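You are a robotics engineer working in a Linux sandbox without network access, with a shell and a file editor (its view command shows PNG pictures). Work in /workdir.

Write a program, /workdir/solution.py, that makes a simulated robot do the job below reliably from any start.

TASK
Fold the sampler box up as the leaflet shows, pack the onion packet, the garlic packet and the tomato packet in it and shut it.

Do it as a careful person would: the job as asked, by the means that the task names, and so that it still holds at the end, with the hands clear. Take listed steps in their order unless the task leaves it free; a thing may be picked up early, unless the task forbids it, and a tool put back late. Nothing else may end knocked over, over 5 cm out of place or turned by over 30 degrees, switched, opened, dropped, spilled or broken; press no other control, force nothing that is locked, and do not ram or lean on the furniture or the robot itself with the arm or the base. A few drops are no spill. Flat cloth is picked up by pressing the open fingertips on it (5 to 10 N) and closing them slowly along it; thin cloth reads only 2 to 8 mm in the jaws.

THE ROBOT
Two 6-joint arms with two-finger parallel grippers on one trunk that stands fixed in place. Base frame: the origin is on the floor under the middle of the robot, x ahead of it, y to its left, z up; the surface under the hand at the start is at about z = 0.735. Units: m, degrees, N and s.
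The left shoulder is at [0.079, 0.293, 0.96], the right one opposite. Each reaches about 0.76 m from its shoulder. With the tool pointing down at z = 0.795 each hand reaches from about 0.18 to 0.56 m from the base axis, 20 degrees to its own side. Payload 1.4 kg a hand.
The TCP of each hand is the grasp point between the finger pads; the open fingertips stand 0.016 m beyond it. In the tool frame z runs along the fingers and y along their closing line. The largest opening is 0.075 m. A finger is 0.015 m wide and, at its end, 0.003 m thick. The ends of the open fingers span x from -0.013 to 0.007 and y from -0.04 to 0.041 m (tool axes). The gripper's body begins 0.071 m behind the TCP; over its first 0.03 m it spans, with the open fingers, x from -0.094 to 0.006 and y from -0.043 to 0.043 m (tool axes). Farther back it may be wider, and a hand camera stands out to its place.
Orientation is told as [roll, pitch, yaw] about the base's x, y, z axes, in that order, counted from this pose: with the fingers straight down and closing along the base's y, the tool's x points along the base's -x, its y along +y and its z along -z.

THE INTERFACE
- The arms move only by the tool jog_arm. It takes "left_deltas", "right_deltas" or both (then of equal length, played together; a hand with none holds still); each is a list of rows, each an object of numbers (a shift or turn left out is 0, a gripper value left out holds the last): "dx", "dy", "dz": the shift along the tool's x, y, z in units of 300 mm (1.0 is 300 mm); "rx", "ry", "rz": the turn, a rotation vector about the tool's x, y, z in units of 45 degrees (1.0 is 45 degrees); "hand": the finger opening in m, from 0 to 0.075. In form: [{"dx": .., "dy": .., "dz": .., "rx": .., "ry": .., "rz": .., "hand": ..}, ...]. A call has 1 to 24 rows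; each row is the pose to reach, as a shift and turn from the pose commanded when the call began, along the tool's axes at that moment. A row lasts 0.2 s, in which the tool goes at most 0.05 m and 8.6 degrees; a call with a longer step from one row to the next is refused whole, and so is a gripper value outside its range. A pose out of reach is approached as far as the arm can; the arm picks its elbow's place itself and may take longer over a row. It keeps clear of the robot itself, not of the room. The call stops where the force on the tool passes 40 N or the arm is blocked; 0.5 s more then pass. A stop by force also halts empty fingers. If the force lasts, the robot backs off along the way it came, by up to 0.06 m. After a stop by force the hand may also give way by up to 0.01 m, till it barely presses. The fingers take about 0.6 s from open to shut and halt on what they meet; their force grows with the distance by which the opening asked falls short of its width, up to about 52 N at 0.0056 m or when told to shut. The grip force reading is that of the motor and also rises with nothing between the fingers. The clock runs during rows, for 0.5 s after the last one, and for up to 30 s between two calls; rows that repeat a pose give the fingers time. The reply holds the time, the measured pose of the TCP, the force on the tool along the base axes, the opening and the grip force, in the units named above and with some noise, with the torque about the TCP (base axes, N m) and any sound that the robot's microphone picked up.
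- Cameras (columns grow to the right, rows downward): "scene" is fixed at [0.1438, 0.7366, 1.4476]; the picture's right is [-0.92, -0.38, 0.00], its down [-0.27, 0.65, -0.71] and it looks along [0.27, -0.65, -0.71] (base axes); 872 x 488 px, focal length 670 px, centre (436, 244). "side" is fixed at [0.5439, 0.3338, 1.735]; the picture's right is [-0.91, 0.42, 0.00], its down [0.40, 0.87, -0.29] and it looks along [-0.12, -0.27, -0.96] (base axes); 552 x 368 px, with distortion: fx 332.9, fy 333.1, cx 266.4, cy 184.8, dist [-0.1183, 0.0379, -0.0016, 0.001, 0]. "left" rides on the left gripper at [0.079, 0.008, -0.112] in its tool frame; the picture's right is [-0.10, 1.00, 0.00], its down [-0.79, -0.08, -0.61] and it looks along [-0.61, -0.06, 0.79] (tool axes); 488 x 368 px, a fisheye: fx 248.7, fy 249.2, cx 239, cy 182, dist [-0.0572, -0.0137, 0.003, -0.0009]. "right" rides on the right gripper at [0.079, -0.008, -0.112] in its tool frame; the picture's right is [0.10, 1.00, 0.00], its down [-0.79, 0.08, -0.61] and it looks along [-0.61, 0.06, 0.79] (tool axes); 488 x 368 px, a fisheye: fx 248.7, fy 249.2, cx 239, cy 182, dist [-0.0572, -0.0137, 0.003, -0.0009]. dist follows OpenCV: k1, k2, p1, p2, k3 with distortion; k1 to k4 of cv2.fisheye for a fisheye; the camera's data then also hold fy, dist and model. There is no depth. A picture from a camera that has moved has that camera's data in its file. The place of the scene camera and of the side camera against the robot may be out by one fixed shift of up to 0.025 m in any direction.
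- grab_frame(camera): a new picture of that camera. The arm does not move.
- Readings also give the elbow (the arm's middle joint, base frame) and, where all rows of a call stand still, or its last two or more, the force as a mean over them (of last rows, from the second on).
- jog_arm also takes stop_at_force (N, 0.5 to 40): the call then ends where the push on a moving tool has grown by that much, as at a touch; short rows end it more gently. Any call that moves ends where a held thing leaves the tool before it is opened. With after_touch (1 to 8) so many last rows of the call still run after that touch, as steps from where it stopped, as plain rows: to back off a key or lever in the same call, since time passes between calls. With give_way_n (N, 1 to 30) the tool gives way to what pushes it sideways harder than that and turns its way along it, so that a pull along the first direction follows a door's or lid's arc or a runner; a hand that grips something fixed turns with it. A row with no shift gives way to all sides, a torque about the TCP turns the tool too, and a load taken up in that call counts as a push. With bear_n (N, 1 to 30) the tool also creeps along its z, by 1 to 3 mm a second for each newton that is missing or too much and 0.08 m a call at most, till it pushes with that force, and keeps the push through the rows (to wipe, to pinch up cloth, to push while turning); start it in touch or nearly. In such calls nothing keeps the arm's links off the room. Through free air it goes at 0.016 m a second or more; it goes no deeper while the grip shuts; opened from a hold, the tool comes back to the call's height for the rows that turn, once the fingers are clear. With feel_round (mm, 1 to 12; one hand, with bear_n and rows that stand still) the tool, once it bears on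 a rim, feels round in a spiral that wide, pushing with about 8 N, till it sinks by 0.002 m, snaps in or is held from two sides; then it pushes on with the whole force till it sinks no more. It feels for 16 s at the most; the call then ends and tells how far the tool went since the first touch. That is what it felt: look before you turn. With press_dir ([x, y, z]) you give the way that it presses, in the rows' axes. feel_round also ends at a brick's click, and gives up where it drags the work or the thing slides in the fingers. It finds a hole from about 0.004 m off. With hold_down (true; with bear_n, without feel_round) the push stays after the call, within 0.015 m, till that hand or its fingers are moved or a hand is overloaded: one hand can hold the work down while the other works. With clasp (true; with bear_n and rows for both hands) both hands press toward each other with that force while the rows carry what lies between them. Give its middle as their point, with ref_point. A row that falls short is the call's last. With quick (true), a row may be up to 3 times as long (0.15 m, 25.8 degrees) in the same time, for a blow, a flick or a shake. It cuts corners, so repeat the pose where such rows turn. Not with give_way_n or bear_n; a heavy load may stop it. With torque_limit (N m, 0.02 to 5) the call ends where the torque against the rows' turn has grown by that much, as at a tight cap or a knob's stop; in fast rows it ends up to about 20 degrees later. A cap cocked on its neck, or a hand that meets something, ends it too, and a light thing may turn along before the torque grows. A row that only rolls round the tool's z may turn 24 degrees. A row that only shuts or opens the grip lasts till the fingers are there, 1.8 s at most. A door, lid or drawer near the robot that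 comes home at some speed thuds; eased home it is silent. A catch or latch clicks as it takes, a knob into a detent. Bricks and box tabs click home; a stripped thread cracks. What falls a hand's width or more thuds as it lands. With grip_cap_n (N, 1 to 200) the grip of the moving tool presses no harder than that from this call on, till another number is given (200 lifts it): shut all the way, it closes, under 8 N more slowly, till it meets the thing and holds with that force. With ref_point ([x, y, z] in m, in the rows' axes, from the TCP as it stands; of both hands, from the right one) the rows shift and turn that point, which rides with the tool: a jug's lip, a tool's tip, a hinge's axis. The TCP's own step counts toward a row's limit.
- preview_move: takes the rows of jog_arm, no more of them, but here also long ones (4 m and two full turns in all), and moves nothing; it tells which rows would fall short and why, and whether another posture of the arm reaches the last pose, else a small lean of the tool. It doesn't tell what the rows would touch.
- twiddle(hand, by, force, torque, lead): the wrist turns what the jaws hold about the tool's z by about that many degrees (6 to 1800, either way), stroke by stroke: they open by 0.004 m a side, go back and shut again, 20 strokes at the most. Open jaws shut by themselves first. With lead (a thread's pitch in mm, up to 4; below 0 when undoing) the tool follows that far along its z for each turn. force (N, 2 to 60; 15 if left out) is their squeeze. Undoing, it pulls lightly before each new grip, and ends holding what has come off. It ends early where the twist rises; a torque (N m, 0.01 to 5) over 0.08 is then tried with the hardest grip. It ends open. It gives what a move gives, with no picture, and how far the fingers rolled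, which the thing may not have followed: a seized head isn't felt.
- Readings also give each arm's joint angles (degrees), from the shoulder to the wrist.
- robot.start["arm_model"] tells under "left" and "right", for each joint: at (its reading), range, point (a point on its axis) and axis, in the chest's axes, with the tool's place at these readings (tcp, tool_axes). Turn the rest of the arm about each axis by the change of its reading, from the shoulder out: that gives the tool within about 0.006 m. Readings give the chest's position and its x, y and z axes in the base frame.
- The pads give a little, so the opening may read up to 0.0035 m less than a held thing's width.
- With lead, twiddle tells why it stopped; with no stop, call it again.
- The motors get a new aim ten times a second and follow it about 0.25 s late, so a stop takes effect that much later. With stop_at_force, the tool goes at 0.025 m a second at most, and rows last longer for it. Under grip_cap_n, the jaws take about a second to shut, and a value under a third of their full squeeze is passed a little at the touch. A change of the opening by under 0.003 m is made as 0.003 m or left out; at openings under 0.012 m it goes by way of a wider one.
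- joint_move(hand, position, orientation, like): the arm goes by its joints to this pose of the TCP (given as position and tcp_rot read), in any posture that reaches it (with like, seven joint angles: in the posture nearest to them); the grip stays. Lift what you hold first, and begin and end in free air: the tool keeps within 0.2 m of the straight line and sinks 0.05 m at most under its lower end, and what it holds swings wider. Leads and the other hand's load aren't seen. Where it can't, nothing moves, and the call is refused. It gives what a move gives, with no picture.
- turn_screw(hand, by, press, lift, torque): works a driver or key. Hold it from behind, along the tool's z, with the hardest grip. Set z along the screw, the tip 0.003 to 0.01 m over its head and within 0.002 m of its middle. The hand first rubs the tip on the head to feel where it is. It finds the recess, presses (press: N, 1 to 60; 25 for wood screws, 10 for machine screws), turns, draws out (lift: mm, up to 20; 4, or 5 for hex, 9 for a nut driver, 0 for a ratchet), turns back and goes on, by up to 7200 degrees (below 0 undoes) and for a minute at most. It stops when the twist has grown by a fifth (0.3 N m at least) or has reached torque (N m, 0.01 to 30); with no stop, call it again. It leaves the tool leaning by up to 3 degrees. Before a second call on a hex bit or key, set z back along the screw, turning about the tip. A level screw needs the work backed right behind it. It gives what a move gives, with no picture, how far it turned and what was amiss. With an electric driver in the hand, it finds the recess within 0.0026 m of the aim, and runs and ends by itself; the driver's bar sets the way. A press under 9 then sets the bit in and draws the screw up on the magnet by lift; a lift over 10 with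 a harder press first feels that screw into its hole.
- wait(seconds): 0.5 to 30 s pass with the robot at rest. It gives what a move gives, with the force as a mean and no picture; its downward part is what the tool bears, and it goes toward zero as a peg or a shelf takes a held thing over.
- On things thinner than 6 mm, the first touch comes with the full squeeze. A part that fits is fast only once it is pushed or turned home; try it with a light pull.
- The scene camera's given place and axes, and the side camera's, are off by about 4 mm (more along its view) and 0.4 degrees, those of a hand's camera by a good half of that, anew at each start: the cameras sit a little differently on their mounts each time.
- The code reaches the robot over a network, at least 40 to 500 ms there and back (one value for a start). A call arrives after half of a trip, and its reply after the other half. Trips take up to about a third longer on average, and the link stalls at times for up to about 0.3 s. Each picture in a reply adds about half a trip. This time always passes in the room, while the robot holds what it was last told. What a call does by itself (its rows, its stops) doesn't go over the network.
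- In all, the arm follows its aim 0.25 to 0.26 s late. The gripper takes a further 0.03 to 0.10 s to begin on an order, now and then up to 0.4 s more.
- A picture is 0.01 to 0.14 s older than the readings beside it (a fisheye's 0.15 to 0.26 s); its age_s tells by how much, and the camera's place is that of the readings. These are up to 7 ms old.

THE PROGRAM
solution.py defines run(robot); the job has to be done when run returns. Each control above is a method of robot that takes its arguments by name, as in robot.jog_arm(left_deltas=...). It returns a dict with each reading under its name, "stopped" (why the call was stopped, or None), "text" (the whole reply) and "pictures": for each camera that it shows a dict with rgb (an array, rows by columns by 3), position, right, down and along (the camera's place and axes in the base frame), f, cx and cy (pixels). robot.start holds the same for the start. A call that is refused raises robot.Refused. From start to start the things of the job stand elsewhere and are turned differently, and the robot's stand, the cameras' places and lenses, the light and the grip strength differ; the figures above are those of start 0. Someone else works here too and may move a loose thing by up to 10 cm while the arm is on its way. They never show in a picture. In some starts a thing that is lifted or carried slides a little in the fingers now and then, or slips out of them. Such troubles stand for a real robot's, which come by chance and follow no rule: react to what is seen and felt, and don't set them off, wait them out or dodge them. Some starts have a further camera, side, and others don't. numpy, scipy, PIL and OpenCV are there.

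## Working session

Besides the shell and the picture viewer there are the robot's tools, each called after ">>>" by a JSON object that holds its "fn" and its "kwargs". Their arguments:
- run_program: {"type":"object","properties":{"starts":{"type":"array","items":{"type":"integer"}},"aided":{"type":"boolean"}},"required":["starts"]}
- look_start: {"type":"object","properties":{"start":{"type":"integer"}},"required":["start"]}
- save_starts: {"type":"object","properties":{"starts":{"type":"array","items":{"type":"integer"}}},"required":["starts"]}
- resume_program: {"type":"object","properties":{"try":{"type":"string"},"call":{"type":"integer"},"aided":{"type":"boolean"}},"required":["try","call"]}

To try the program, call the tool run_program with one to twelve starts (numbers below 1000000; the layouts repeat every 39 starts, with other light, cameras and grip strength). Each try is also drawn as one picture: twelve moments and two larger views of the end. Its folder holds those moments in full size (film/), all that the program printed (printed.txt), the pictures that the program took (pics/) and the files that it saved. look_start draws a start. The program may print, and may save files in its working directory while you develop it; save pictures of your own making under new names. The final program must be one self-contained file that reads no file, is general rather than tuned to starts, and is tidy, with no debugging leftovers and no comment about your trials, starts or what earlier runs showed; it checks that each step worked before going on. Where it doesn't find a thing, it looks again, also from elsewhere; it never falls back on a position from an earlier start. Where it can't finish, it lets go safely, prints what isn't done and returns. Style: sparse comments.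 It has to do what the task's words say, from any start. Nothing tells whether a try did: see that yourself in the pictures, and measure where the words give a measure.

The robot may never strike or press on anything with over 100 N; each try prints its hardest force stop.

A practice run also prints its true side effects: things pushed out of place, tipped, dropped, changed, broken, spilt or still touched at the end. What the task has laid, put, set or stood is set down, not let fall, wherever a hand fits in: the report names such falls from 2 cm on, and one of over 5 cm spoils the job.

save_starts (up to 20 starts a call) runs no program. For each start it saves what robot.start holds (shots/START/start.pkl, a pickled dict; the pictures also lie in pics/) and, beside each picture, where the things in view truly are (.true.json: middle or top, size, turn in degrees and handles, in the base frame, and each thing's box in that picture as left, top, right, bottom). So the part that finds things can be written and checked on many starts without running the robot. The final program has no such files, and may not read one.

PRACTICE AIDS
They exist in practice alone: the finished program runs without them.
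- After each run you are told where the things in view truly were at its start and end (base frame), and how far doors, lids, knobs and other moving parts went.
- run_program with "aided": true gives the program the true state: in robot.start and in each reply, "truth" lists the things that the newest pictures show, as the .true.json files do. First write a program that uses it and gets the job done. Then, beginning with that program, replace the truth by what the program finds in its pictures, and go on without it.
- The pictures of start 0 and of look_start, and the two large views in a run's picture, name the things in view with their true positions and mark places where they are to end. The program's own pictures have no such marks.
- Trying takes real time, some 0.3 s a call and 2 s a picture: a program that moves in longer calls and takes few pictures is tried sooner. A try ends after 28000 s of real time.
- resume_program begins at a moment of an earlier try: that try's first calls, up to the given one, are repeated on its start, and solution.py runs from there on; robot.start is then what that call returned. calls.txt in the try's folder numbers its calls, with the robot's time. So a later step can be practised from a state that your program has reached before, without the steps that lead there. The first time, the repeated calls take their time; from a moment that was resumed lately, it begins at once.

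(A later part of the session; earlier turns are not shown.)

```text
truly, at the start (base frame, m): sampler box middle [0.445, 0.328, 0.736], turned 16.0 degrees; onion packet middle [0.542, -0.14, 0.751], turned 64.0 degrees; sampler box inside top [0.444, 0.329, 0.738], turned 16.0 degrees; garlic packet middle [0.577, -0.06, 0.751], turned 67.0 degrees; tomato packet middle [0.611, 0.021, 0.751], turned 70.0 degrees; sampler box left front ear middle [0.356, 0.203, 0.736], turned to -0.0 degrees (shut 90.0, open 0.0); sampler box left side middle [0.329, 0.294, 0.736], turned to 0.0 degrees (shut 90.0, open 0.0); sampler box wall top middle [0.478, 0.213, 0.736], turned to -0.0 degrees (shut 90.0, open 0.0); sampler box inner wall middle [0.486, 0.188, 0.736], turned to -0.0 degrees (shut 90.0, open 0.0); sampler box front wall middle [0.471, 0.239, 0.736], turned to -0.0 degrees (shut 90.0, open 0.0); sampler box left back ear middle [0.303, 0.382, 0.736], turned to 0.0 degrees (shut 90.0, open 0.0); sampler box back wall middle [0.418, 0.417, 0.736], turned to -0.0 degrees (shut 90.0, open 0.0); sampler box right front ear middle [0.587, 0.271, 0.736], turned to -0.0 degrees (shut 90.0, open 0.0); sampler box left lid wing middle [0.288, 0.473, 0.736], turned to 0.0 degrees (shut 90.0, open 0.0); sampler box right side middle [0.56, 0.362, 0.736], turned to 0.0 degrees (shut 90.0, open 0.0); packet tray middle [0.577, -0.06, 0.74], turned -23.0 degrees
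truly, at the end (base frame, m): sampler box middle [0.448, 0.211, 0.736], turned -16.0 degrees; onion packet middle [0.433, 0.236, 0.748], turned 165.0 degrees; sampler box inside top [0.448, 0.213, 0.738], turned -16.0 degrees; garlic packet middle [0.511, 0.203, 0.748], turned 164.0 degrees; tomato packet middle [0.465, 0.22, 0.759], turned 164.0 degrees; sampler box left lid wing middle [0.399, 0.373, 0.825], turned to 90.2 degrees (shut 90.0, open 0.0); sampler box lid flap middle [0.501, 0.395, 0.873], turned to 65.3 degrees (shut 90.0, open 0.0); sampler box left side middle [0.355, 0.238, 0.76], turned to 91.0 degrees (shut 90.0, open 0.0); sampler box left back ear middle [0.399, 0.295, 0.759], turned to 87.9 degrees (shut 90.0, open 0.0); sampler box lid middle [0.49, 0.357, 0.811], turned to 4.9 degrees (shut 90.0, open 0.0); sampler box left front ear middle [0.365, 0.167, 0.76], turned to 89.6 degrees (shut 90.0, open 0.0); sampler box back wall middle [0.472, 0.295, 0.751], turned to 39.0 degrees (shut 90.0, open 0.0); sampler box wall top middle [0.429, 0.148, 0.784], turned to 90.2 degrees (shut 90.0, open 0.0); sampler box inner wall middle [0.43, 0.151, 0.76], turned to 89.0 degrees (shut 90.0, open 0.0); sampler box front wall middle [0.428, 0.145, 0.76], turned to 89.4 degrees (shut 90.0, open 0.0); sampler box right lid wing middle [0.576, 0.321, 0.825], turned to 90.3 degrees (shut 90.0, open 0.0)
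truly, parts that move: sampler box left front ear turns from 90 (shut) to 0 (open) degrees: -0 at the start, -27.3 to 124.1 on the way, 89.6 at the end; sampler box left side turns from 90 (shut) to 0 (open) degrees: 0 at the start, 0 to 148 on the way, 91 at the end; sampler box wall top turns from 90 (shut) to 0 (open) degrees: -0 at the start, -0.4 to 125.2 on the way, 90.2 at the end; sampler box inner wall turns from 90 (shut) to 0 (open) degrees: -0 at the start, -7.3 to 110.1 on the way, 89 at the end; sampler box front wall turns from 90 (shut) to 0 (open) degrees: -0 at the start, -4.5 to 91.4 on the way, 89.4 at the end; sampler box left back ear turns from 90 (shut) to 0 (open) degrees: 0 at the start, -27.7 to 152 on the way, 87.9 at the end; sampler box back wall turns from 90 (shut) to 0 (open) degrees: -0 at the start, -0.5 to 90.6 on the way, 39 at the end; sampler box right front ear turns from 90 (shut) to 0 (open) degrees: -0 at the start, -10.2 to 124 on the way, 89.6 at the end

start 22: the program ran to its end; ended at 1886 s after 1279 calls; force stops 1, the hardest at 40 N; side effects: none; picture: runs/088_start22/film.png
truly, at the start (base frame, m): sampler box middle [0.524, 0.219, 0.736], turned -37.0 degrees; onion packet middle [0.43, -0.214, 0.751], turned 82.0 degrees; sampler box inside top [0.525, 0.221, 0.738], turned -37.0 degrees; garlic packet middle [0.438, -0.126, 0.751], turned 85.0 degrees; tomato packet middle [0.446, -0.039, 0.751], turned 88.0 degrees; sampler box left front ear middle [0.371, 0.215, 0.736], turned to -0.0 degrees (shut 90.0, open 0.0); sampler box left side middle [0.428, 0.291, 0.736], turned to 0.0 degrees (shut 90.0, open 0.0); sampler box wall top middle [0.453, 0.123, 0.736], turned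 to -0.0 degrees (shut 90.0, open 0.0); sampler box front wall middle [0.469, 0.145, 0.736], turned to -0.0 degrees (shut 90.0, open 0.0); sampler box inner wall middle [0.437, 0.102, 0.736], turned to 0.0 degrees (shut 90.0, open 0.0); sampler box left back ear middle [0.483, 0.365, 0.736], turned to 0.0 degrees (shut 90.0, open 0.0); sampler box back wall middle [0.58, 0.294, 0.736], turned to -0.0 degrees (shut 90.0, open 0.0); sampler box right front ear middle [0.564, 0.072, 0.736], turned to -0.0 degrees (shut 90.0, open 0.0); sampler box right side middle [0.621, 0.148, 0.736], turned to 0.0 degrees (shut 90.0, open 0.0); sampler box left lid wing middle [0.545, 0.432, 0.736], turned to 0.0 degrees (shut 90.0, open 0.0); sampler box lid middle [0.632, 0.364, 0.736], turned to -0.0 degrees (shut 90.0, open 0.0)
truly, at the end (base frame, m): sampler box inside top [0.487, 0.149, 0.738], turned 11.0 degrees; sampler box left lid wing middle [0.397, 0.135, 0.763], turned to 94.9 degrees (shut 90.0, open 0.0); sampler box back wall middle [0.474, 0.216, 0.76], turned to 87.5 degrees (shut 90.0, open 0.0); sampler box left side middle [0.393, 0.129, 0.76], turned to 90.7 degrees (shut 90.0, open 0.0); sampler box lid middle [0.486, 0.154, 0.78], turned to 95.4 degrees (shut 90.0, open 0.0); packet tray middle [0.438, -0.126, 0.74], turned -5.0 degrees; sampler box wall top middle [0.5, 0.083, 0.784], turned to 87.8 degrees (shut 90.0, open 0.0); sampler box lid flap middle [0.498, 0.091, 0.758], turned to 84.3 degrees (shut 90.0, open 0.0); sampler box inner wall middle [0.499, 0.086, 0.761], turned to 91.3 degrees (shut 90.0, open 0.0); sampler box front wall middle [0.5, 0.079, 0.76], turned to 89.4 degrees (shut 90.0, open 0.0); sampler box right side middle [0.582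, 0.166, 0.76], turned to 89.7 degrees (shut 90.0, open 0.0)
truly, parts that move: sampler box left front ear turns from 90 (shut) to 0 (open) degrees: -0 at the start, -20.5 to 123.9 on the way, 89.6 at the end; sampler box left side turns from 90 (shut) to 0 (open) degrees: 0 at the start, 0 to 145.6 on the way, 90.7 at the end; sampler box wall top turns from 90 (shut) to 0 (open) degrees: -0 at the start, -0.3 to 114.7 on the way, 87.8 at the end; sampler box front wall turns from 90 (shut) to 0 (open) degrees: -0 at the start, -0.6 to 92.5 on the way, 89.4 at the end; sampler box inner wall turns from 90 (shut) to 0 (open) degrees: 0 at the start, -7.2 to 110.3 on the way, 91.3 at the end; sampler box left back ear turns from 90 (shut) to 0 (open) degrees: 0 at the start, -20.8 to 165.1 on the way, 89.4 at the end; sampler box back wall turns from 90 (shut) to 0 (open) degrees: -0 at the start, -1.7 to 90.6 on the way, 87.5 at the end; sampler box right front ear turns from 90 (shut) to 0 (open) degrees: -0 at the start, -10.4 to 125.1 on the way, 89.6 at the end

start 27: the program ran to its end; ended at 1633 s after 1017 calls; force stops 0; side effects: none; picture: runs/088_start27/film.png
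truly, at the start (base frame, m): sampler box middle [0.403, 0.273, 0.736], turned -97.0 degrees; onion packet middle [0.522, -0.003, 0.751], turned -138.0 degrees; sampler box inside top [0.404, 0.273, 0.738], turned -97.0 degrees; garlic packet middle [0.46, -0.065, 0.751], turned -135.0 degrees; tomato packet middle [0.398, -0.128, 0.751], turned -132.0 degrees; sampler box right front ear middle [0.295, 0.165, 0.736], turned to -0.0 degrees (shut 90.0, open 0.0); sampler box right side middle [0.389, 0.154, 0.736], turned to 0.0 degrees (shut 90.0, open 0.0); sampler box front wall middle [0.31, 0.284, 0.736], turned to -0.0 degrees (shut 90.0, open 0.0); sampler box wall top middle [0.284, 0.287, 0.736], turned to -0.0 degrees (shut 90.0, open 0.0); sampler box inner wall middle [0.258, 0.29, 0.736], turned to -0.0 degrees (shut 90.0, open 0.0); sampler box right back ear middle [0.48, 0.143, 0.736], turned to 0.0 degrees (shut 90.0, open 0.0); sampler box back wall middle [0.495, 0.262, 0.736], turned to -0.0 degrees (shut 90.0, open 0.0); sampler box left front ear middle [0.322, 0.403, 0.736], turned to -0.0 degrees (shut 90.0, open 0.0); sampler box left side middle [0.416, 0.392, 0.736], turned to 0.0 degrees (shut 90.0, open 0.0); sampler box right lid wing middle [0.572, 0.143, 0.736], turned to 0.0 degrees (shut 90.0, open 0.0); packet tray middle [0.46, -0.065, 0.74], turned 135.0 degrees
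truly, at the end (base frame, m): sampler box middle [0.38, 0.166, 0.736], turned -36.0 degrees; onion packet middle [0.522, -0.003, 0.751], turned -138.0 degrees; sampler box inside top [0.381, 0.167, 0.738], turned -36.0 degrees; garlic packet middle [0.46, -0.065, 0.751], turned -135.0 degrees; tomato packet middle [0.398, -0.128, 0.751], turned -132.0 degrees; sampler box left back ear middle [0.36, 0.274, 0.767], turned to 68.2 degrees (shut 90.0, open 0.0); sampler box left side middle [0.296, 0.227, 0.759], turned to 71.2 degrees (shut 90.0, open 0.0); sampler box left lid wing middle [0.4, 0.378, 0.737], turned to 0.1 degrees (shut 90.0, open 0.0); sampler box left front ear middle [0.272, 0.15, 0.768], turned to 68.7 degrees (shut 90.0, open 0.0); sampler box back wall middle [0.435, 0.241, 0.737], turned to 0.0 degrees (shut 90.0, open 0.0); sampler box lid middle [0.487, 0.311, 0.737], turned to -0.0 degrees (shut 90.0, open 0.0); sampler box inner wall middle [0.314, 0.075, 0.797], turned to -0.5 degrees (shut 90.0, open 0.0); sampler box wall top middle [0.319, 0.081, 0.772], turned to 31.1 degrees (shut 90.0, open 0.0); sampler box right back ear middle [0.49, 0.18, 0.766], turned to 67.1 degrees (shut 90.0, open 0.0); sampler box front wall middle [0.33, 0.096, 0.753], turned to 42.8 degrees (shut 90.0, open 0.0); sampler box lid flap middle [0.535, 0.378, 0.737], turned to 0.2 degrees (shut 90.0, open 0.0)
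truly, parts that move: sampler box right front ear turns from 90 (shut) to 0 (open) degrees: -0 at the start, -19.5 to 124.1 on the way, 70.2 at the end; sampler box right side turns from 90 (shut) to 0 (open) degrees: 0 at the start, 0 to 145.1 on the way, 73.8 at the end; sampler box front wall turns from 90 (shut) to 0 (open) degrees: -0 at the start, -1.1 to 86.7 on the way, 42.8 at the end; sampler box wall top turns from 90 (shut) to 0 (open) degrees: -0 at the start, -0.3 to 102.4 on the way, 31.1 at the end; sampler box inner wall turns from 90 (shut) to 0 (open) degrees: -0 at the start, -10.8 to 24.7 on the way, -0.5 at the end; sampler box right back ear turns from 90 (shut) to 0 (open) degrees: 0 at the start, -19.8 to 123.9 on the way, 67.1 at the end; sampler box back wall turns from 90 (shut) to 0 (open) degrees: -0 at the start, -2.6 to 0.7 on the way, 0 at the end; sampler box left front ear turns from 90 (shut) to 0 (open) degrees: -0 at the start, -5.1 to 126.4 on the way, 68.7 at the end

start 9: the program ran to its end; ended at 2640 s after 1347 calls; force stops 0; side effects: none; picture: runs/088_start9/film.png
truly, at the start (base frame, m): sampler box middle [0.366, 0.162, 0.736], turned -31.0 degrees; onion packet middle [0.348, -0.134, 0.751], turned 17.0 degrees; sampler box inside top [0.367, 0.164, 0.738], turned -31.0 degrees; garlic packet middle [0.431, -0.104, 0.751], turned 20.0 degrees; tomato packet middle [0.514, -0.074, 0.751], turned 23.0 degrees; sampler box front wall middle [0.319, 0.082, 0.736], turned to -0.0 degrees (shut 90.0, open 0.0); sampler box wall top middle [0.305, 0.059, 0.736], turned to -0.0 degrees (shut 90.0, open 0.0); sampler box left side middle [0.262, 0.223, 0.736], turned to 0.0 degrees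 (shut 90.0, open 0.0); sampler box left front ear middle [0.214, 0.142, 0.736], turned to -0.0 degrees (shut 90.0, open 0.0); sampler box inner wall middle [0.292, 0.037, 0.736], turned to 0.0 degrees (shut 90.0, open 0.0); packet tray middle [0.431, -0.104, 0.74], turned -70.0 degrees; sampler box back wall middle [0.413, 0.242, 0.736], turned to -0.0 degrees (shut 90.0, open 0.0); sampler box left back ear middle [0.309, 0.303, 0.736], turned to 0.0 degrees (shut 90.0, open 0.0); sampler box right side middle [0.469, 0.101, 0.736], turned to 0.0 degrees (shut 90.0, open 0.0); sampler box right front ear middle [0.421, 0.02, 0.736], turned to -0.0 degrees (shut 90.0, open 0.0); sampler box right back ear middle [0.516, 0.181, 0.736], turned to 0.0 degrees (shut 90.0, open 0.0)
truly, at the end (base frame, m): sampler box middle [0.322, 0.084, 0.736], turned -19.0 degrees; sampler box inside top [0.323, 0.085, 0.738], turned -19.0 degrees; sampler box back wall middle [0.345, 0.15, 0.76], turned to 87.5 degrees (shut 90.0, open 0.0); sampler box lid middle [0.324, 0.09, 0.78], turned to 95.3 degrees (shut 90.0, open 0.0); sampler box left lid wing middle [0.239, 0.117, 0.763], turned to 96.9 degrees (shut 90.0, open 0.0); sampler box left side middle [0.231, 0.115, 0.76], turned to 89.7 degrees (shut 90.0, open 0.0); packet tray middle [0.432, -0.105, 0.74], turned -70.0 degrees; sampler box wall top middle [0.301, 0.021, 0.784], turned to 89.7 degrees (shut 90.0, open 0.0); sampler box right side middle [0.414, 0.053, 0.76], turned to 90.2 degrees (shut 90.0, open 0.0); sampler box inner wall middle [0.302, 0.025, 0.76], turned to 89.5 degrees (shut 90.0, open 0.0); sampler box front wall middle [0.3, 0.018, 0.76], turned to 89.4 degrees (shut 90.0, open 0.0)
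truly, parts that move: sampler box front wall turns from 90 (shut) to 0 (open) degrees: -0 at the start, -0.2 to 89.9 on the way, 89.4 at the end; sampler box wall top turns from 90 (shut) to 0 (open) degrees: -0 at the start, -0.2 to 108.8 on the way, 89.7 at the end; sampler box left side turns from 90 (shut) to 0 (open) degrees: 0 at the start, 0 to 144.7 on the way, 89.7 at the end; sampler box left front ear turns from 90 (shut) to 0 (open) degrees: -0 at the start, -18.3 to 126.3 on the way, 89.6 at the end; sampler box inner wall turns from 90 (shut) to 0 (open) degrees: 0 at the start, -9 to 107.6 on the way, 89.5 at the end; sampler box back wall turns from 90 (shut) to 0 (open) degrees: -0 at the start, -2.8 to 90.6 on the way, 87.5 at the end; sampler box left back ear turns from 90 (shut) to 0 (open) degrees: 0 at the start, -18.6 to 162.1 on the way, 89.5 at the end; sampler box right side turns from 90 (shut) to 0 (open) degrees: 0 at the start, 0 to 138.1 on the way, 90.2 at the end

start 7: the program ran to its end; ended at 1664 s after 1055 calls; force stops 1, the hardest at 40 N; side effects: none; picture: runs/088_start7/film.png
truly, at the start (base frame, m): sampler box middle [0.417, 0.075, 0.736], turned -94.0 degrees; onion packet middle [0.438, -0.274, 0.751], turned 18.0 degrees; sampler box inside top [0.419, 0.075, 0.738], turned -94.0 degrees; garlic packet middle [0.52, -0.243, 0.751], turned 21.0 degrees; tomato packet middle [0.602, -0.212, 0.751], turned 24.0 degrees; sampler box front wall middle [0.325, 0.082, 0.736], turned to -0.0 degrees (shut 90.0, open 0.0); sampler box wall top middle [0.298, 0.084, 0.736], turned to -0.0 degrees (shut 90.0, open 0.0); sampler box inner wall middle [0.271, 0.086, 0.736], turned to 0.0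 degrees (shut 90.0, open 0.0); sampler box right front ear middle [0.314, -0.038, 0.736], turned to -0.0 degrees (shut 90.0, open 0.0); sampler box right side middle [0.408, -0.045, 0.736], turned to 0.0 degrees (shut 90.0, open 0.0); sampler box left front ear middle [0.331, 0.202, 0.736], turned to -0.0 degrees (shut 90.0, open 0.0); sampler box left side middle [0.426, 0.195, 0.736], turned to 0.0 degrees (shut 90.0, open 0.0); packet tray middle [0.52, -0.243, 0.74], turned -69.0 degrees; sampler box back wall middle [0.51, 0.068, 0.736], turned to -0.0 degrees (shut 90.0, open 0.0); sampler box right back ear middle [0.5, -0.051, 0.736], turned to 0.0 degrees (shut 90.0, open 0.0); sampler box left back ear middle [0.518, 0.188, 0.736], turned to 0.0 degrees (shut 90.0, open 0.0)
truly, at the end (base frame, m): sampler box inside top [0.379, 0.043, 0.738], turned 37.0 degrees; sampler box back wall middle [0.337, 0.097, 0.76], turned to 87.6 degrees (shut 90.0, open 0.0); packet tray middle [0.52, -0.243, 0.74], turned -69.0 degrees; sampler box lid middle [0.375, 0.047, 0.78], turned to 95.3 degrees (shut 90.0, open 0.0); sampler box right side middle [0.457, 0.099, 0.76], turned to 89.7 degrees (shut 90.0, open 0.0); sampler box left side middle [0.303, -0.017, 0.76], turned to 89.9 degrees (shut 90.0, open 0.0); sampler box left lid wing middle [0.303, -0.011, 0.762], turned to 87.8 degrees (shut 90.0, open 0.0); sampler box wall top middle [0.419, -0.012, 0.784], turned to 89.0 degrees (shut 90.0, open 0.0); sampler box front wall middle [0.421, -0.014, 0.76], turned to 89.4 degrees (shut 90.0, open 0.0); sampler box inner wall middle [0.417, -0.008, 0.761], turned to 90.2 degrees (shut 90.0, open 0.0); sampler box lid flap middle [0.414, -0.005, 0.758], turned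 to 84.3 degrees (shut 90.0, open 0.0)
truly, parts that move: sampler box front wall turns from 90 (shut) to 0 (open) degrees: -0 at the start, -0.6 to 92.9 on the way, 89.4 at the end; sampler box wall top turns from 90 (shut) to 0 (open) degrees: -0 at the start, -0.4 to 114.2 on the way, 89 at the end; sampler box inner wall turns from 90 (shut) to 0 (open) degrees: 0 at the start, -8.3 to 110 on the way, 90.2 at the end; sampler box right front ear turns from 90 (shut) to 0 (open) degrees: -0 at the start, -27.2 to 123.3 on the way, 89.6 at the end; sampler box right side turns from 90 (shut) to 0 (open) degrees: 0 at the start, 0 to 148 on the way, 89.7 at the end; sampler box left front ear turns from 90 (shut) to 0 (open) degrees: -0 at the start, -27.2 to 124.9 on the way, 89.6 at the end; sampler box left side turns from 90 (shut) to 0 (open) degrees: 0 at the start, 0 to 148 on the way, 89.9 at the end; sampler box back wall turns from 90 (shut) to 0 (open) degrees: -0 at the start, -2.5 to 90.8 on the way, 87.6 at the end

start 21: the program ran to its end; ended at 1704 s after 1048 calls; force stops 1, the hardest at 40 N; side effects: none; picture: runs/088_start21/film.png
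truly, at the start (base frame, m): sampler box middle [0.428, 0.129, 0.736], turned -107.0 degrees; onion packet middle [0.428, -0.231, 0.751], turned 26.0 degrees; sampler box inside top [0.43, 0.128, 0.738], turned -107.0 degrees; garlic packet middle [0.505, -0.189, 0.751], turned 29.0 degrees; tomato packet middle [0.582, -0.146, 0.751], turned 32.0 degrees; sampler box right front ear middle [0.303, 0.041, 0.736], turned to -0.0 degrees (shut 90.0, open 0.0); sampler box inner wall middle [0.288, 0.17, 0.736], turned to -0.0 degrees (shut 90.0, open 0.0); sampler box wall top middle [0.313, 0.163, 0.736], turned to -0.0 degrees (shut 90.0, open 0.0); sampler box front wall middle [0.339, 0.155, 0.736], turned to -0.0 degrees (shut 90.0, open 0.0); sampler box right side middle [0.394, 0.013, 0.736], turned to 0.0 degrees (shut 90.0, open 0.0); sampler box left front ear middle [0.371, 0.271, 0.736], turned to -0.0 degrees (shut 90.0, open 0.0); sampler box right back ear middle [0.482, -0.013, 0.736], turned to 0.0 degrees (shut 90.0, open 0.0); packet tray middle [0.505, -0.189, 0.74], turned -61.0 degrees; sampler box back wall middle [0.517, 0.102, 0.736], turned to -0.0 degrees (shut 90.0, open 0.0); sampler box left side middle [0.462, 0.244, 0.736], turned to 0.0 degrees (shut 90.0, open 0.0); sampler box left back ear middle [0.551, 0.217, 0.736], turned to 0.0 degrees (shut 90.0, open 0.0)
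truly, at the end (base frame, m): sampler box inside top [0.39, -0.011, 0.738], turned -20.0 degrees; sampler box wall top middle [0.368, -0.075, 0.783], turned to 91.2 degrees (shut 90.0, open 0.0); sampler box front wall middle [0.366, -0.078, 0.76], turned to 89.4 degrees (shut 90.0, open 0.0); sampler box inner wall middle [0.369, -0.071, 0.76], turned to 87.9 degrees (shut 90.0, open 0.0); packet tray middle [0.505, -0.19, 0.74], turned -62.0 degrees; sampler box back wall middle [0.413, 0.054, 0.76], turned to 87.5 degrees (shut 90.0, open 0.0); sampler box lid middle [0.392, -0.006, 0.78], turned to 95.3 degrees (shut 90.0, open 0.0); sampler box left lid wing middle [0.305, 0.023, 0.763], turned to 89.6 degrees (shut 90.0, open 0.0); sampler box left side middle [0.299, 0.02, 0.76], turned to 89.7 degrees (shut 90.0, open 0.0); sampler box right side middle [0.481, -0.045, 0.76], turned to 89.7 degrees (shut 90.0, open 0.0)
truly, parts that move: sampler box right front ear turns from 90 (shut) to 0 (open) degrees: -0 at the start, -10.9 to 124 on the way, 89.6 at the end; sampler box inner wall turns from 90 (shut) to 0 (open) degrees: -0 at the start, -4.8 to 109.8 on the way, 87.9 at the end; sampler box wall top turns from 90 (shut) to 0 (open) degrees: -0 at the start, -0.3 to 125.2 on the way, 91.2 at the end; sampler box front wall turns from 90 (shut) to 0 (open) degrees: -0 at the start, -0.1 to 91.7 on the way, 89.4 at the end; sampler box right side turns from 90 (shut) to 0 (open) degrees: 0 at the start, 0 to 141.4 on the way, 89.7 at the end; sampler box left front ear turns from 90 (shut) to 0 (open) degrees: -0 at the start, -29.3 to 125.2 on the way, 89.6 at the end; sampler box right back ear turns from 90 (shut) to 0 (open) degrees: 0 at the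 start, -11.2 to 158.4 on the way, 89.4 at the end; sampler box back wall turns from 90 (shut) to 0 (open) degrees: -0 at the start, -1.7 to 90.6 on the way, 87.5 at the end

start 23: the program ran to its end; ended at 2104 s after 1200 calls; force stops 0; side effects: none; picture: runs/088_start23/film.png
truly, at the start (base frame, m): sampler box middle [0.526, 0.245, 0.736], turned -45.0 degrees; onion packet middle [0.477, -0.249, 0.751], turned 105.0 degrees; sampler box inside top [0.528, 0.246, 0.738], turned -45.0 degrees; garlic packet middle [0.45, -0.165, 0.751], turned 108.0 degrees; tomato packet middle [0.423, -0.081, 0.751], turned 111.0 degrees; sampler box left front ear middle [0.374, 0.262, 0.736], turned to -0.0 degrees (shut 90.0, open 0.0); sampler box inner wall middle [0.424, 0.141, 0.736], turned to 0.0 degrees (shut 90.0, open 0.0); sampler box wall top middle [0.442, 0.16, 0.736], turned to -0.0 degrees (shut 90.0, open 0.0); sampler box front wall middle [0.461, 0.179, 0.736], turned to -0.0 degrees (shut 90.0, open 0.0); sampler box left side middle [0.441, 0.329, 0.736], turned to 0.0 degrees (shut 90.0, open 0.0); sampler box left back ear middle [0.506, 0.395, 0.736], turned to 0.0 degrees (shut 90.0, open 0.0); sampler box right front ear middle [0.545, 0.093, 0.736], turned to -0.0 degrees (shut 90.0, open 0.0); sampler box back wall middle [0.592, 0.311, 0.736], turned to -0.0 degrees (shut 90.0, open 0.0); sampler box right side middle [0.612, 0.161, 0.736], turned to 0.0 degrees (shut 90.0, open 0.0); sampler box left lid wing middle [0.577, 0.452, 0.736], turned to 0.0 degrees (shut 90.0, open 0.0); sampler box right back ear middle [0.677, 0.226, 0.736], turned to 0.0 degrees (shut 90.0, open 0.0)
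truly, at the end (base frame, m): sampler box inside top [0.417, 0.099, 0.738], turned 14.0 degrees; sampler box back wall middle [0.4, 0.166, 0.76], turned to 87.5 degrees (shut 90.0, open 0.0); sampler box lid middle [0.416, 0.104, 0.78], turned to 95.4 degrees (shut 90.0, open 0.0); sampler box left lid wing middle [0.327, 0.08, 0.762], turned to 90.9 degrees (shut 90.0, open 0.0); sampler box left side middle [0.324, 0.074, 0.76], turned to 91.3 degrees (shut 90.0, open 0.0); packet tray middle [0.45, -0.165, 0.74], turned 18.0 degrees; sampler box right side middle [0.511, 0.121, 0.76], turned to 89.7 degrees (shut 90.0, open 0.0); sampler box wall top middle [0.433, 0.034, 0.784], turned to 89.0 degrees (shut 90.0, open 0.0); sampler box inner wall middle [0.433, 0.037, 0.761], turned to 90.1 degrees (shut 90.0, open 0.0); sampler box front wall middle [0.434, 0.03, 0.76], turned to 89.4 degrees (shut 90.0, open 0.0)
truly, parts that move: sampler box left front ear turns from 90 (shut) to 0 (open) degrees: -0 at the start, -17.1 to 125.7 on the way, 89.6 at the end; sampler box inner wall turns from 90 (shut) to 0 (open) degrees: 0 at the start, -7.7 to 110.5 on the way, 90.1 at the end; sampler box wall top turns from 90 (shut) to 0 (open) degrees: -0 at the start, -0.4 to 105.2 on the way, 89 at the end; sampler box front wall turns from 90 (shut) to 0 (open) degrees: -0 at the start, -0.3 to 91.7 on the way, 89.4 at the end; sampler box left side turns from 90 (shut) to 0 (open) degrees: 0 at the start, 0 to 144.1 on the way, 91.3 at the end; sampler box left back ear turns from 90 (shut) to 0 (open) degrees: 0 at the start, -17.4 to 167.2 on the way, 89.5 at the end; sampler box right front ear turns from 90 (shut) to 0 (open) degrees: -0 at the start, -6.3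 to 124 on the way, 89.6 at the end; sampler box back wall turns from 90 (shut) to 0 (open) degrees: -0 at the start, -2.3 to 90.7 on the way, 87.5 at the end

start 18: the program ran to its end; ended at 1070 s after 692 calls; force stops 0; side effects: none; picture: runs/088_start18/film.png
truly, at the start (base frame, m): sampler box middle [0.332, 0.177, 0.736], turned -108.0 degrees; onion packet middle [0.377, -0.124, 0.751], turned -142.0 degrees; sampler box inside top [0.334, 0.177, 0.738], turned -108.0 degrees; garlic packet middle [0.311, -0.182, 0.751], turned -139.0 degrees; tomato packet middle [0.245, -0.24, 0.751], turned -136.0 degrees; packet tray middle [0.311, -0.182, 0.74], turned 131.0 degrees; sampler box right side middle [0.295, 0.063, 0.736], turned to 0.0 degrees (shut 90.0, open 0.0); sampler box right front ear middle [0.205, 0.093, 0.736], turned to -0.0 degrees (shut 90.0, open 0.0); sampler box right back ear middle [0.383, 0.035, 0.736], turned to 0.0 degrees (shut 90.0, open 0.0); sampler box front wall middle [0.244, 0.206, 0.736], turned to -0.0 degrees (shut 90.0, open 0.0); sampler box back wall middle [0.42, 0.149, 0.736], turned to -0.0 degrees (shut 90.0, open 0.0); sampler box wall top middle [0.218, 0.215, 0.736], turned to -0.0 degrees (shut 90.0, open 0.0); sampler box inner wall middle [0.193, 0.223, 0.736], turned to 0.0 degrees (shut 90.0, open 0.0); sampler box right lid wing middle [0.472, 0.017, 0.736], turned to 0.0 degrees (shut 90.0, open 0.0); sampler box left side middle [0.369, 0.292, 0.736], turned to 0.0 degrees (shut 90.0, open 0.0); sampler box lid middle [0.504, 0.122, 0.736], turned to -0.0 degrees (shut 90.0, open 0.0)
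truly, at the end (base frame, m): sampler box middle [0.405, 0.263, 0.737], turned -161.0 degrees; onion packet middle [0.377, -0.124, 0.751], turned -142.0 degrees; sampler box inside top [0.406, 0.261, 0.738], turned -161.0 degrees; garlic packet middle [0.311, -0.182, 0.751], turned -139.0 degrees; tomato packet middle [0.245, -0.24, 0.751], turned -136.0 degrees; sampler box right front ear middle [0.311, 0.31, 0.764], turned to 68.8 degrees (shut 90.0, open 0.0); sampler box right side middle [0.311, 0.23, 0.76], turned to 81.6 degrees (shut 90.0, open 0.0); sampler box wall top middle [0.366, 0.376, 0.737], turned to -0.0 degrees (shut 90.0, open 0.0); sampler box front wall middle [0.374, 0.35, 0.737], turned to 0.8 degrees (shut 90.0, open 0.0); sampler box inner wall middle [0.357, 0.4, 0.738], turned to -0.0 degrees (shut 90.0, open 0.0); sampler box left front ear middle [0.45, 0.359, 0.765], turned to 68.6 degrees (shut 90.0, open 0.0); sampler box right back ear middle [0.359, 0.167, 0.763], turned to 68.9 degrees (shut 90.0, open 0.0); packet tray middle [0.311, -0.182, 0.74], turned 131.0 degrees; sampler box left side middle [0.5, 0.296, 0.76], turned to 79.1 degrees (shut 90.0, open 0.0); sampler box back wall middle [0.436, 0.175, 0.737], turned to -0.0 degrees (shut 90.0, open 0.0); sampler box left back ear middle [0.531, 0.209, 0.76], turned to 0.0 degrees (shut 90.0, open 0.0)
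truly, parts that move: sampler box right side turns from 90 (shut) to 0 (open) degrees: 0 at the start, 0 to 139.9 on the way, 81.6 at the end; sampler box right front ear turns from 90 (shut) to 0 (open) degrees: -0 at the start, -7.7 to 124.1 on the way, 68.8 at the end; sampler box right back ear turns from 90 (shut) to 0 (open) degrees: 0 at the start, -8 to 124.2 on the way, 68.9 at the end; sampler box front wall turns from 90 (shut) to 0 (open) degrees: -0 at the start, -0 to 1 on the way, 0.8 at the end; sampler box back wall turns from 90 (shut) to 0 (open) degrees: -0 at the start, -3.8 to 0.6 on the way, -0 at the end; sampler box wall top turns from 90 (shut) to 0 (open) degrees: -0 at the start, -0 to -0 on the way, -0 at the end; sampler box inner wall turns from 90 (shut) to 0 (open) degrees: 0 at the start, 0 to 0 on the way, -0 at the end; sampler box right lid wing turns from 90 (shut) to 0 (open) degrees: 0 at the start, 0 to 0.2 on the way, 0.2 at the end

start 10: the program ran to its end; ended at 1864 s after 1208 calls; force stops 0; side effects: none; picture: runs/088_start10/film.png
truly, at the start (base frame, m): sampler box middle [0.534, 0.25, 0.736], turned 38.0 degrees; onion packet middle [0.376, -0.172, 0.751], turned 27.0 degrees; sampler box inside top [0.533, 0.251, 0.738], turned 38.0 degrees; garlic packet middle [0.452, -0.127, 0.751], turned 30.0 degrees; tomato packet middle [0.528, -0.083, 0.751], turned 33.0 degrees; sampler box left back ear middle [0.383, 0.248, 0.736], turned to 0.0 degrees (shut 90.0, open 0.0); sampler box left lid wing middle [0.335, 0.325, 0.736], turned to 0.0 degrees (shut 90.0, open 0.0); sampler box left side middle [0.44, 0.175, 0.736], turned to 0.0 degrees (shut 90.0, open 0.0); sampler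 box back wall middle [0.477, 0.323, 0.736], turned to -0.0 degrees (shut 90.0, open 0.0); sampler box lid middle [0.422, 0.391, 0.736], turned to -0.0 degrees (shut 90.0, open 0.0); sampler box left front ear middle [0.499, 0.101, 0.736], turned to -0.0 degrees (shut 90.0, open 0.0); sampler box lid flap middle [0.371, 0.456, 0.736], turned to 0.0 degrees (shut 90.0, open 0.0); sampler box front wall middle [0.592, 0.177, 0.736], turned to -0.0 degrees (shut 90.0, open 0.0); sampler box wall top middle [0.609, 0.156, 0.736], turned to -0.0 degrees (shut 90.0, open 0.0); sampler box right back ear middle [0.571, 0.397, 0.736], turned to 0.0 degrees (shut 90.0, open 0.0); sampler box right lid wing middle [0.506, 0.462, 0.736], turned to 0.0 degrees (shut 90.0, open 0.0)
truly, at the end (base frame, m): sampler box inside top [0.327, 0.037, 0.738], turned -15.0 degrees; sampler box back wall middle [0.345, 0.103, 0.76], turned to 87.5 degrees (shut 90.0, open 0.0); sampler box left lid wing middle [0.238, 0.064, 0.763], turned to 88.3 degrees (shut 90.0, open 0.0); sampler box lid middle [0.328, 0.042, 0.78], turned to 95.2 degrees (shut 90.0, open 0.0); sampler box left side middle [0.234, 0.06, 0.76], turned to 91.0 degrees (shut 90.0, open 0.0); packet tray middle [0.452, -0.127, 0.74], turned -60.0 degrees; sampler box wall top middle [0.31, -0.029, 0.784], turned to 89.2 degrees (shut 90.0, open 0.0); sampler box front wall middle [0.309, -0.032, 0.76], turned to 89.4 degrees (shut 90.0, open 0.0); sampler box inner wall middle [0.311, -0.025, 0.761], turned to 90.0 degrees (shut 90.0, open 0.0); sampler box lid flap middle [0.312, -0.02, 0.758], turned to 84.4 degrees (shut 90.0, open 0.0); sampler box right side middle [0.42, 0.011, 0.76], turned to 89.7 degrees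 (shut 90.0, open 0.0)
truly, parts that move: sampler box left back ear turns from 90 (shut) to 0 (open) degrees: 0 at the start, -20.1 to 160 on the way, 89.5 at the end; sampler box left lid wing turns from 90 (shut) to 0 (open) degrees: 0 at the start, 0 to 155.7 on the way, 88.3 at the end; sampler box left side turns from 90 (shut) to 0 (open) degrees: 0 at the start, 0 to 145.3 on the way, 91 at the end; sampler box back wall turns from 90 (shut) to 0 (open) degrees: -0 at the start, -2.4 to 90.6 on the way, 87.5 at the end; sampler box lid turns from 90 (shut) to 0 (open) degrees: -0 at the start, -0.8 to 95.2 on the way, 95.2 at the end; sampler box left front ear turns from 90 (shut) to 0 (open) degrees: -0 at the start, -19.8 to 125.1 on the way, 89.6 at the end; sampler box lid flap turns from 90 (shut) to 0 (open) degrees: 0 at the start, 0 to 116.2 on the way, 84.4 at the end; sampler box front wall turns from 90 (shut) to 0 (open) degrees: -0 at the start, -0.2 to 90.9 on the way, 89.4 at the end
```

```bash
cd /workdir/dev; python3 sm.py 088; grep -c BUG ../runs/088*/log.txt | grep -v ":0"
```

```text
3 L3 [0:0@56] [1:8@287] [2:6@502] T31/20 T70/54 [3:16@999] [4:2@1070] [5:11@1382] [6:4@1535] in -58,7,2 0 0 in 62,2,2 175 0 in 0,9,2 172 0 [7:4@1701] [8:2@1778] END F89 I92 B88 L95 P85
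7 L7 [0:0@63] [1:10@346] [2:5@571] ! row 6 (left hand): force on tool passed its limit at 40 N (readings are from after stop) t782 [3:7@842] [4:2@912] [5:9@1188] [6:4@1346] in -58,6,2 2 0 in 58,6,2 2 0 in 0,10,2 -176 0 [7:5@1581] L85/95 [8:1@1638] END F89 I90 B88 L95 P84
9 L9 [0:0@81] [1:13@578] [2:7@937] [3:14@1544] [4:3@1668] [5:11@2084] [6:2@2178] in -56,15,2 2 0 ! left hand missed garlic packet t2266.2 ! left hand missed garlic packet t2312.1 in 59,14,2 2 0 in -2,15,2 1 0 [7:4@2507] [8:2@2611] END F89 I90 B88 L95 P84?
10 L10 [0:0@60] [1:8@309] [2:7@608] [3:13@1041] [4:3@1141] [5:8@1376] [6:3@1489] in -55,11,2 -179 0 in 56,6,2 -178 0 in -1,9,2 179 0 [7:4@1678] [8:3@1839] END F89 I90 B88 L95 P84
18 L18 [0:0@60] [1:6@231] ! no way to get at left back ear t413.0 ! no way to get at left back ear t433.0 ! no way to get at left back ear t452.6 ! no way to get at left back ear t472.1 ! no way to get at left back ear t491.1 ! no way to get at left back ear t510.3 ! no way to get at left back ear t530.2 ! no way to get at left back ear t550.0 ! no way to get at left back ear t569.5 ! no way to get at left back ear t588.4 ! no way to get at left back ear t608.5 ! no way to get at left back ear t628.3 ! no way to get at left back ear t648.7 ! no way to get at left back ear t668.2 ! no way to get at left back ear t687.2 ! left back ear will not stay folded t697.0 ! no way to get at left back ear t709.7 ! no way to get at left back ear t729.6 ! no way to get at left back ear t750.0 ! no way to get at left back ear t770.2 ! no way to get at left back ear t789.5 ! no way to get at left back ear t809.9 ! no way to get at left back ear t830.3 ! no way to get at left back ear t850.7 ! no way to get at left back ear t871.3 ! no way to get at left back ear t891.3 ! no way to get at left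 back ear t911.2 ! no way to get at left back ear t930.7 ! no way to get at left back ear t950.3 ! no way to get at left back ear t969.8 ! no way to get at left back ear t990.2 ! no way to get at left back ear t1011.0 ! no way to get at left back ear t1031.3 ! no way to get at left back ear t1051.9 ! left back ear will not stay folded t1062.1 <run_path>.Trouble: the left back ear will not stay folded
21 L21 [0:0@63] [1:7@277] [2:7@569] ! right hand missed its grip t856.6 [3:10@997] [4:3@1095] [5:7@1313] [6:3@1442] in -56,10,2 178 0 in 56,11,2 -178 0 in 4,15,2 -179 0 [7:4@1628] [8:1@1679] END F89 I88 B88 L95 P84?
22 L22 [0:0@59] [1:10@336] [2:7@616] ! row 6 (left hand): force on tool passed its limit at 40 N (readings are from after stop) t860 [3:10@982] [4:3@1092] [5:11@1408] [6:4@1549] in -58,6,2 180 0 in 50,-2,2 179 0 sh0.58 in 1,1,2 -178 0 [7:4@1725] [8:3@1862] END F89 I91 B88 L95 P84
23 L23 [0:0@72] [1:9@381] [2:7@717] [3:10@1104] [4:3@1218] [5:12@1633] [6:2@1717] in -58,7,2 -178 0 in 56,-4,2 178 0 in 2,8,2 -179 0 [7:3@1880] sh0.57 [8:3@2077] END F89 I90 B88 L95 P84
27 L27 [0:0@58] [1:11@388] [2:7@683] ! no way to get at inner wall t1087.9 ! no way to get at inner wall t1111.8 ! no way to get at inner wall t1135.5 ! no way to get at inner wall t1159.2 ! no way to get at inner wall t1184.0 ! no way to get at inner wall t1208.6 ! no way to get at inner wall t1233.5 ! no way to get at inner wall t1257.1 ! no way to get at inner wall t1281.1 ! no way to get at inner wall t1305.2 ! no way to get at inner wall t1329.2 ! front wall will not stay up t1338.2 ! no way to get at inner wall t1356.8 ! no way to get at inner wall t1380.2 ! no way to get at inner wall t1402.9 ! no way to get at inner wall t1425.9 ! no way to get at inner wall t1448.9 ! no way to get at inner wall t1471.8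 ! no way to get at inner wall t1496.0 ! no way to get at inner wall t1518.9 ! no way to get at inner wall t1541.0 ! no way to get at inner wall t1564.4 ! no way to get at inner wall t1587.3 ! no way to get at inner wall t1609.8 ! front wall will not stay up t1618.7 <run_path>.Trouble: the front wall will not stay up
28 L28 [0:0@66] [1:7@282] [2:5@515] T68/35 [3:8@813] [4:2@893] [5:10@1210] [6:4@1376] in -59,11,2 0 0 in 55,14,2 -1 0 in -1,14,2 1 0 [7:5@1592] [8:2@1702] END F89 I92 B88 L95 P84
37 L37 [0:0@59] [1:12@381] [2:6@637] [3:10@996] [4:5@1141] ! row 2 (left hand): force on tool passed its limit at 40 N (readings are from after stop) t124 [5:9@1413] [6:4@1555] in -59,12,2 -180 0 in 60,11,2 -180 0 ! tomato packet is not to be seen t1873.4 ! tomato packet is not to be seen t1918.4 <run_path>.Trouble: the tomato packet is not to be seen
39 L0 [0:0@64] [1:11@410] [2:7@722] ! right hand missed its grip t1139.1 T47/37 ! right hand missed its grip t1184.5 ! right hand missed its grip t1261.5 ! right hand missed its grip t1345.8 ! right hand missed its grip t1425.8 ! right hand missed its grip t1508.6 ! right hand missed its grip t1589.2 ! right hand missed its grip t1670.1 ! right hand missed its grip t1749.0 ! right hand missed its grip t1831.1 ! right hand missed its grip t1916.4 ! right hand missed its grip t1997.5 ! front wall will not stay up t2018.4 [3:41@2257] [4:2@2332] LW98/84 [5:14@2764] [6:2@2844] in -60,14,2 1 0 in 59,17,2 3 0 in -3,10,2 0 0 [7:3@2984] sh0.41 sh0.37 sh0.29 sh0.32 ! lid will not stay shut t3427.5 ! row 12 (left hand): force on tool passed its limit at 40 N (readings are from after stop) t34 sh0.50 B74/42 L16/50 P88/61 ! no way to get at lid t3505.3 ! no way to get at lid t3597.0 ! no way to get at lid t3627.6 ! no way to get at lid t3648.9 ! lid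 will not stay shut t3670.2 <run_path>.Trouble: the lid will not stay shut
```

```bash
cd /workdir/dev; sed -n '/^mark 1/,$p' ../runs/088_start18/log.txt | head -22 | cut -c1-200; echo; sed -n '/^mark 2/,$p' ../runs/088_start27/log.txt | head -42 | cut -c1-200; cat tv.py; cat thaw.py
```

```text
mark 1 t 231.4
> left side left z -7,0,-100 x 0,-100,0 hold None err 12,-3,0 t 258.5 cpu 0.3
  =  | off:  | 407,263,-161 err 10,-4,-1 tilt 0 cpu 0.7
  slid 9 415,260,-162 -> 417,259,-162
> right front ear left z -15,-17,-97 x -3,98,-17 hold 60,215,4 err 11,-3,0 t 291.2 cpu 0.4
  = RS81/81 RF68/69 | off:  | 408,263,-161 err 11,-3,-1 tilt 0 cpu 2.5
> right back ear left z -16,17,-97 x -3,-98,-17 hold 60,215,3 err 12,-4,-1 t 333.4 cpu 0.7
  = RS82/82 RB69/69 | off:  | 408,263,-161 err 11,-4,-1 tilt 0 cpu 2.8
> left front ear left z 16,34,-93 x 6,-94,-34 hold 60,215,4 err 10,-6,-1 t 373.5 cpu 0.3
  = LS80/79 LF69/69 | off:  | 405,263,-161 err 12,-5,0 tilt 0 cpu 2.7
! no way to get at the left back ear LS79 RS82 RB69 LF69 RF69 t 413.0
  = LS80/79 LB-0/0 | off:  | 405,263,-161 err 10,-6,0 tilt 0 cpu 2.4
! no way to get at the left back ear LS79 RS82 RB69 LF69 RF69 t 433.0
  = LS81/79 LB-0/0 | off:  | 405,263,-161 err 10,-6,0 tilt 0 cpu 2.4
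! no way to get at the left back ear LS79 RS82 RB69 LF69 RF69 t 452.6
  = LS81/79 LB-1/0 | off:  | 405,263,-161 err 10,-6,0 tilt 0 cpu 2.4
! no way to get at the left back ear LS79 RS82 RB69 LF69 RF69 t 472.1
  = LS81/79 LB-0/0 | off:  | 405,263,-161 err 10,-6,0 tilt 0 cpu 2.2
! no way to get at the left back ear LS79 RS82 RB69 LF69 RF69 t 491.1
  = LS81/79 LB-0/0 | off:  | 405,263,-161 err 10,-6,0 tilt 0 cpu 2.3
! no way to get at the left back ear LS79 RS82 RB69 LF69 RF69 t 510.3
  = LS81/79 LB-0/0 | off:  | 405,263,-161 err 10,-6,0 tilt 0 cpu 2.5

mark 2 t 682.8
> left side left z 7,0,-100 x 0,-100,0 hold None err 0,14,0 t 693.4 cpu 0.3
  =  | off:  | 453,247,-55 err 1,11,1 tilt 0 cpu 0.7
  slid 9 450,260,-54 -> 454,258,-54
> inner wall left z 21,4,-98 x -98,1,-21 hold None err 3,6,1 t 720.0 cpu 0.3
  = T3/4 | off:  | 452,249,-54 err 2,8,1 tilt 0 cpu 1.9
> inner wall left z 21,4,-98 x -98,1,-21 hold None err 3,5,1 t 746.2 cpu 0.3
  = T4/5 | off:  | 450,249,-53 err 1,8,1 tilt 0 cpu 1.8
> inner wall left z 0,4,-100 x -100,0,0 hold None err 1,6,1 t 772.3 cpu 0.3
  = T5/6 | off:  | 452,249,-53 err 1,8,1 tilt 0 cpu 1.6
> inner wall left z 41,4,-91 x -91,2,-41 hold None err 3,8,1 t 798.2 cpu 0.3
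  = T5/6 | off:  | 454,251,-53 err 2,9,1 tilt 0 cpu 1.8
> inner wall left z 21,4,-98 x -98,1,-21 hold None err 2,6,1 t 823.2 cpu 0.3
  = T8/10 | off:  | 457,255,-52 err 2,9,0 tilt 0 cpu 1.8
> inner wall left z 21,4,-98 x -98,1,-21 hold None err 3,6,0 t 848.5 cpu 0.3
  = T14/16 | off:  | 462,259,-51 err 1,8,0 tilt 0 cpu 1.9
> inner wall left z 21,4,-98 x -98,1,-21 hold None err 2,6,0 t 873.8 cpu 0.3
  = T15/18 | off:  | 470,269,-49 err 2,8,0 tilt 0 cpu 1.9
> inner wall left z 21,4,-98 x -98,1,-21 hold None err 3,8,0 t 899.0 cpu 0.3
  = T19/20 | off: LF68/61 | 481,279,-48 err 1,9,0 tilt 0 cpu 1.8
> inner wall left z 21,4,-98 x -98,1,-21 hold None err 2,7,0 t 924.3 cpu 0.3
  = T23/24 | off: LF68/61 | 485,285,-47 err 1,9,0 tilt 0 cpu 1.7
> inner wall left z 21,4,-98 x -98,1,-21 hold None err 3,7,0 t 949.5 cpu 0.3
  = T34/27 | off: LF68/62 I0/9 | 497,298,-45 err 2,10,0 tilt 0 cpu 1.9
> inner wall left z 21,4,-98 x -98,1,-21 hold None err 3,10,0 t 981.2 cpu 0.3
  = T66/57 | off: I0/11 | 497,298,-45 err 1,11,1 tilt 0 cpu 1.8
> left side left z 7,0,-100 x 0,-100,0 hold None err 0,14,1 t 1017.3 cpu 0.3
  =  | off: T66/57 I0/11 | 380,165,-36 err 4,8,1 tilt 0 cpu 0.7
  slid 9 380,170,-36 -> 384,173,-35
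> inner wall right z 0,34,-94 x -100,0,0 hold -45,12,3 err 7,8,0 t 1047.9 cpu 0.3
  = LS72/71 RS74/74 F41/43 T32/31 | off:  | 380,166,-36 err 5,8,1 tilt 0 cpu 6.2
! no way to get at the inner wall LS71 RS74 LB68 RB67? LF69 RF70 F43 T31 t 1087.9
  = LS74/71 RS74/74 F41/43 T32/31 | off:  | 380,166,-36 err 4,9,1 tilt 0 cpu 9.9
! no way to get at the inner wall LS71 RS74 LB68 RB67? LF69 RF70 F43 T31 t 1111.8
  = LS73/71 RS74/74 F41/43 T32/31 | off:  | 380,166,-36 err 5,8,1 tilt 0 cpu 9.7
! no way to get at the inner wall LS71 RS74 LB68 RB67? LF69 RF70 F43 T31 t 1135.5
  = LS73/71 RS74/74 F42/43 T31/31 | off:  | 380,166,-36 err 4,9,1 tilt 0 cpu 9.6
! no way to get at the inner wall LS71 RS74 LB68 RB67? LF69 RF70 F43 T31 t 1159.2
  = LS73/71 RS73/74 F41/43 T31/31 | off:  | 380,166,-36 err 4,8,1 tilt 0 cpu 10.7
! no way to get at the inner wall LS71 RS74 LB68 RB67? LF69 RF70 F43 T31 t 1184.0
  = LS74/71 RS73/74 F42/43 T31/31 | off:  | 380,166,-36 err 4,8,1 tilt 0 cpu 10.6
! no way to get at the inner wall LS71 RS74 LB68 RB67? LF69 RF70 F43 T31 t 1208.6
from off import *
import zlib
def crew_at(run,t):
    d='/workdir/runs/'+run;st,LOG,C,M=pickle.load(open(d+'/log.pkl','rb'))
    e=min(LOG,key=lambda e:abs(e['r']['t']-t))
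    marks=[(float(l.split()[3]),l.split()[1]) for l in open(d+'/log.txt') if l.startswith('mark')]
    tag=([m for m in marks if m[0]<=t+.01] or marks[:1])[-1][1]
    g={};exec(open(d+'/state_%s.py'%tag).read(),g);S=g['STATE']
    class R: start=dict(st,pictures={'scene':0})
    c=Job(R);c.rig.take(e['r'])
    for h,a in c.arms.items():
        a.offset,a.seat=np.array(S[h][0]),np.array(S[h][1]);x=e['arms'][h];a.q_cmd,a.q_goal,a.jaw=x['qc'],x['qg'],x.get('jaw',a.opening);a.cmd=a.fk(a.q_cmd)
    m=[m for m in M if m['t']<=t+.01][-1];c.box=Box.lying(*m['place'],m['got']);c.packets={k:np.array(v) for k,v in S['packets'].items()}
    c.table=Table(S['edge'],np.unpackbits(np.frombuffer(zlib.decompress(S['low']),np.uint8)).reshape(260,400)>0,np.arange(260)[:,None]>=np.array(S['tall'])[None])
    return c,LOG
if __name__=='__main__':
  np.set_printoptions(precision=3)
  for run,t in (('064_start4',816.4),('064_start14',833.4)):
    c,LOG=crew_at(run,t)
    for h,a in c.arms.items(): print(h,np.degrees(a.q_goal).round(),a.goal[:3,3],a.goal[:3,2],'room',c.room_for(h,a.goal,.075),'spare',posture(a,a.goal)[1].round(1),np.degrees(posture(a,a.goal)[0]).round(),'up',posture(a,shifted(a.goal,.09*EZ))[1].round(1))
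    print('apart',apart(*[limb(a,a.goal,.075)[1] for a in c.arms.values()]))
# thaw.py RUN T [RUN T ...] -> st.py with STATES keyed by time; prints the call numbers
import sys,pickle,glob,re,numpy as np
out={}
for run,t in zip(sys.argv[1::2],sys.argv[2::2]):
    d='/workdir/runs/'+run;t=float(t)
    st,LOG,C,M=pickle.load(open(d+'/log.pkl','rb'))
    e=min(LOG,key=lambda e:abs(e['r']['t']-t));t=e['r']['t']
    marks=[(float(l.split()[3]),l.split()[1]) for l in open(d+'/log.txt') if l.startswith('mark')]
    tag=([m for m in marks if m[0]<=t+.01] or marks[:1])[-1][1]
    g={};exec(open(d+'/state_%s.py'%tag).read(),g);S=g['STATE']
    S['arms']={h:dict(qc=a['qc'].tolist(),qg=a['qg'].tolist(),way=np.array(a['way']).tolist(),w=a['w'].tolist(),jaw=a.get('jaw',0.)) for h,a in e['arms'].items()}
    TT={}
    for x in LOG:
        if x['r']['t']<=t: TT.update({k['name']:k for k in x['r'].get('truth',[])})
    S['truth']=TT
    if 'box' in e and e['box']: S['place'],S['angles']=next((x for x in LOG if x['r']['t']>t),e)['box']
    else:
        errs=[[float(v) for v in re.search(r'err (\S+)',l).group(1).split(',')] for l in open(d+'/log.txt') if l.startswith('>') and float(re.search(r' t (\S+)',l).group(1))<=t]
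        b=TT['sampler box'];S['place']=(np.array([*b['centre'][:2],b['yaw']])+np.array(errs[-1])/[1e3,1e3,1]).tolist()
        S['angles']={k:float(TT.get('sampler box '+k,{}).get('now',0.)) for k in S['angles']}
    S['clicks']=sum(l.count('click') for x in LOG if x['r']['t']<=t for l in x['r']['text'].splitlines() if 'heard' in l) or S['clicks']
    call=[l.split()[0] for l in open(d+'/calls.txt') if l[0].isdigit() and abs(float(l.split()[1])-t)<.051 and 'grab' not in l and 'preview' not in l]
    print(run,'call',call,'t',t);out[t]=S
open('/workdir/dev/st.py','w').write('STATES=%r\n'%out)
```

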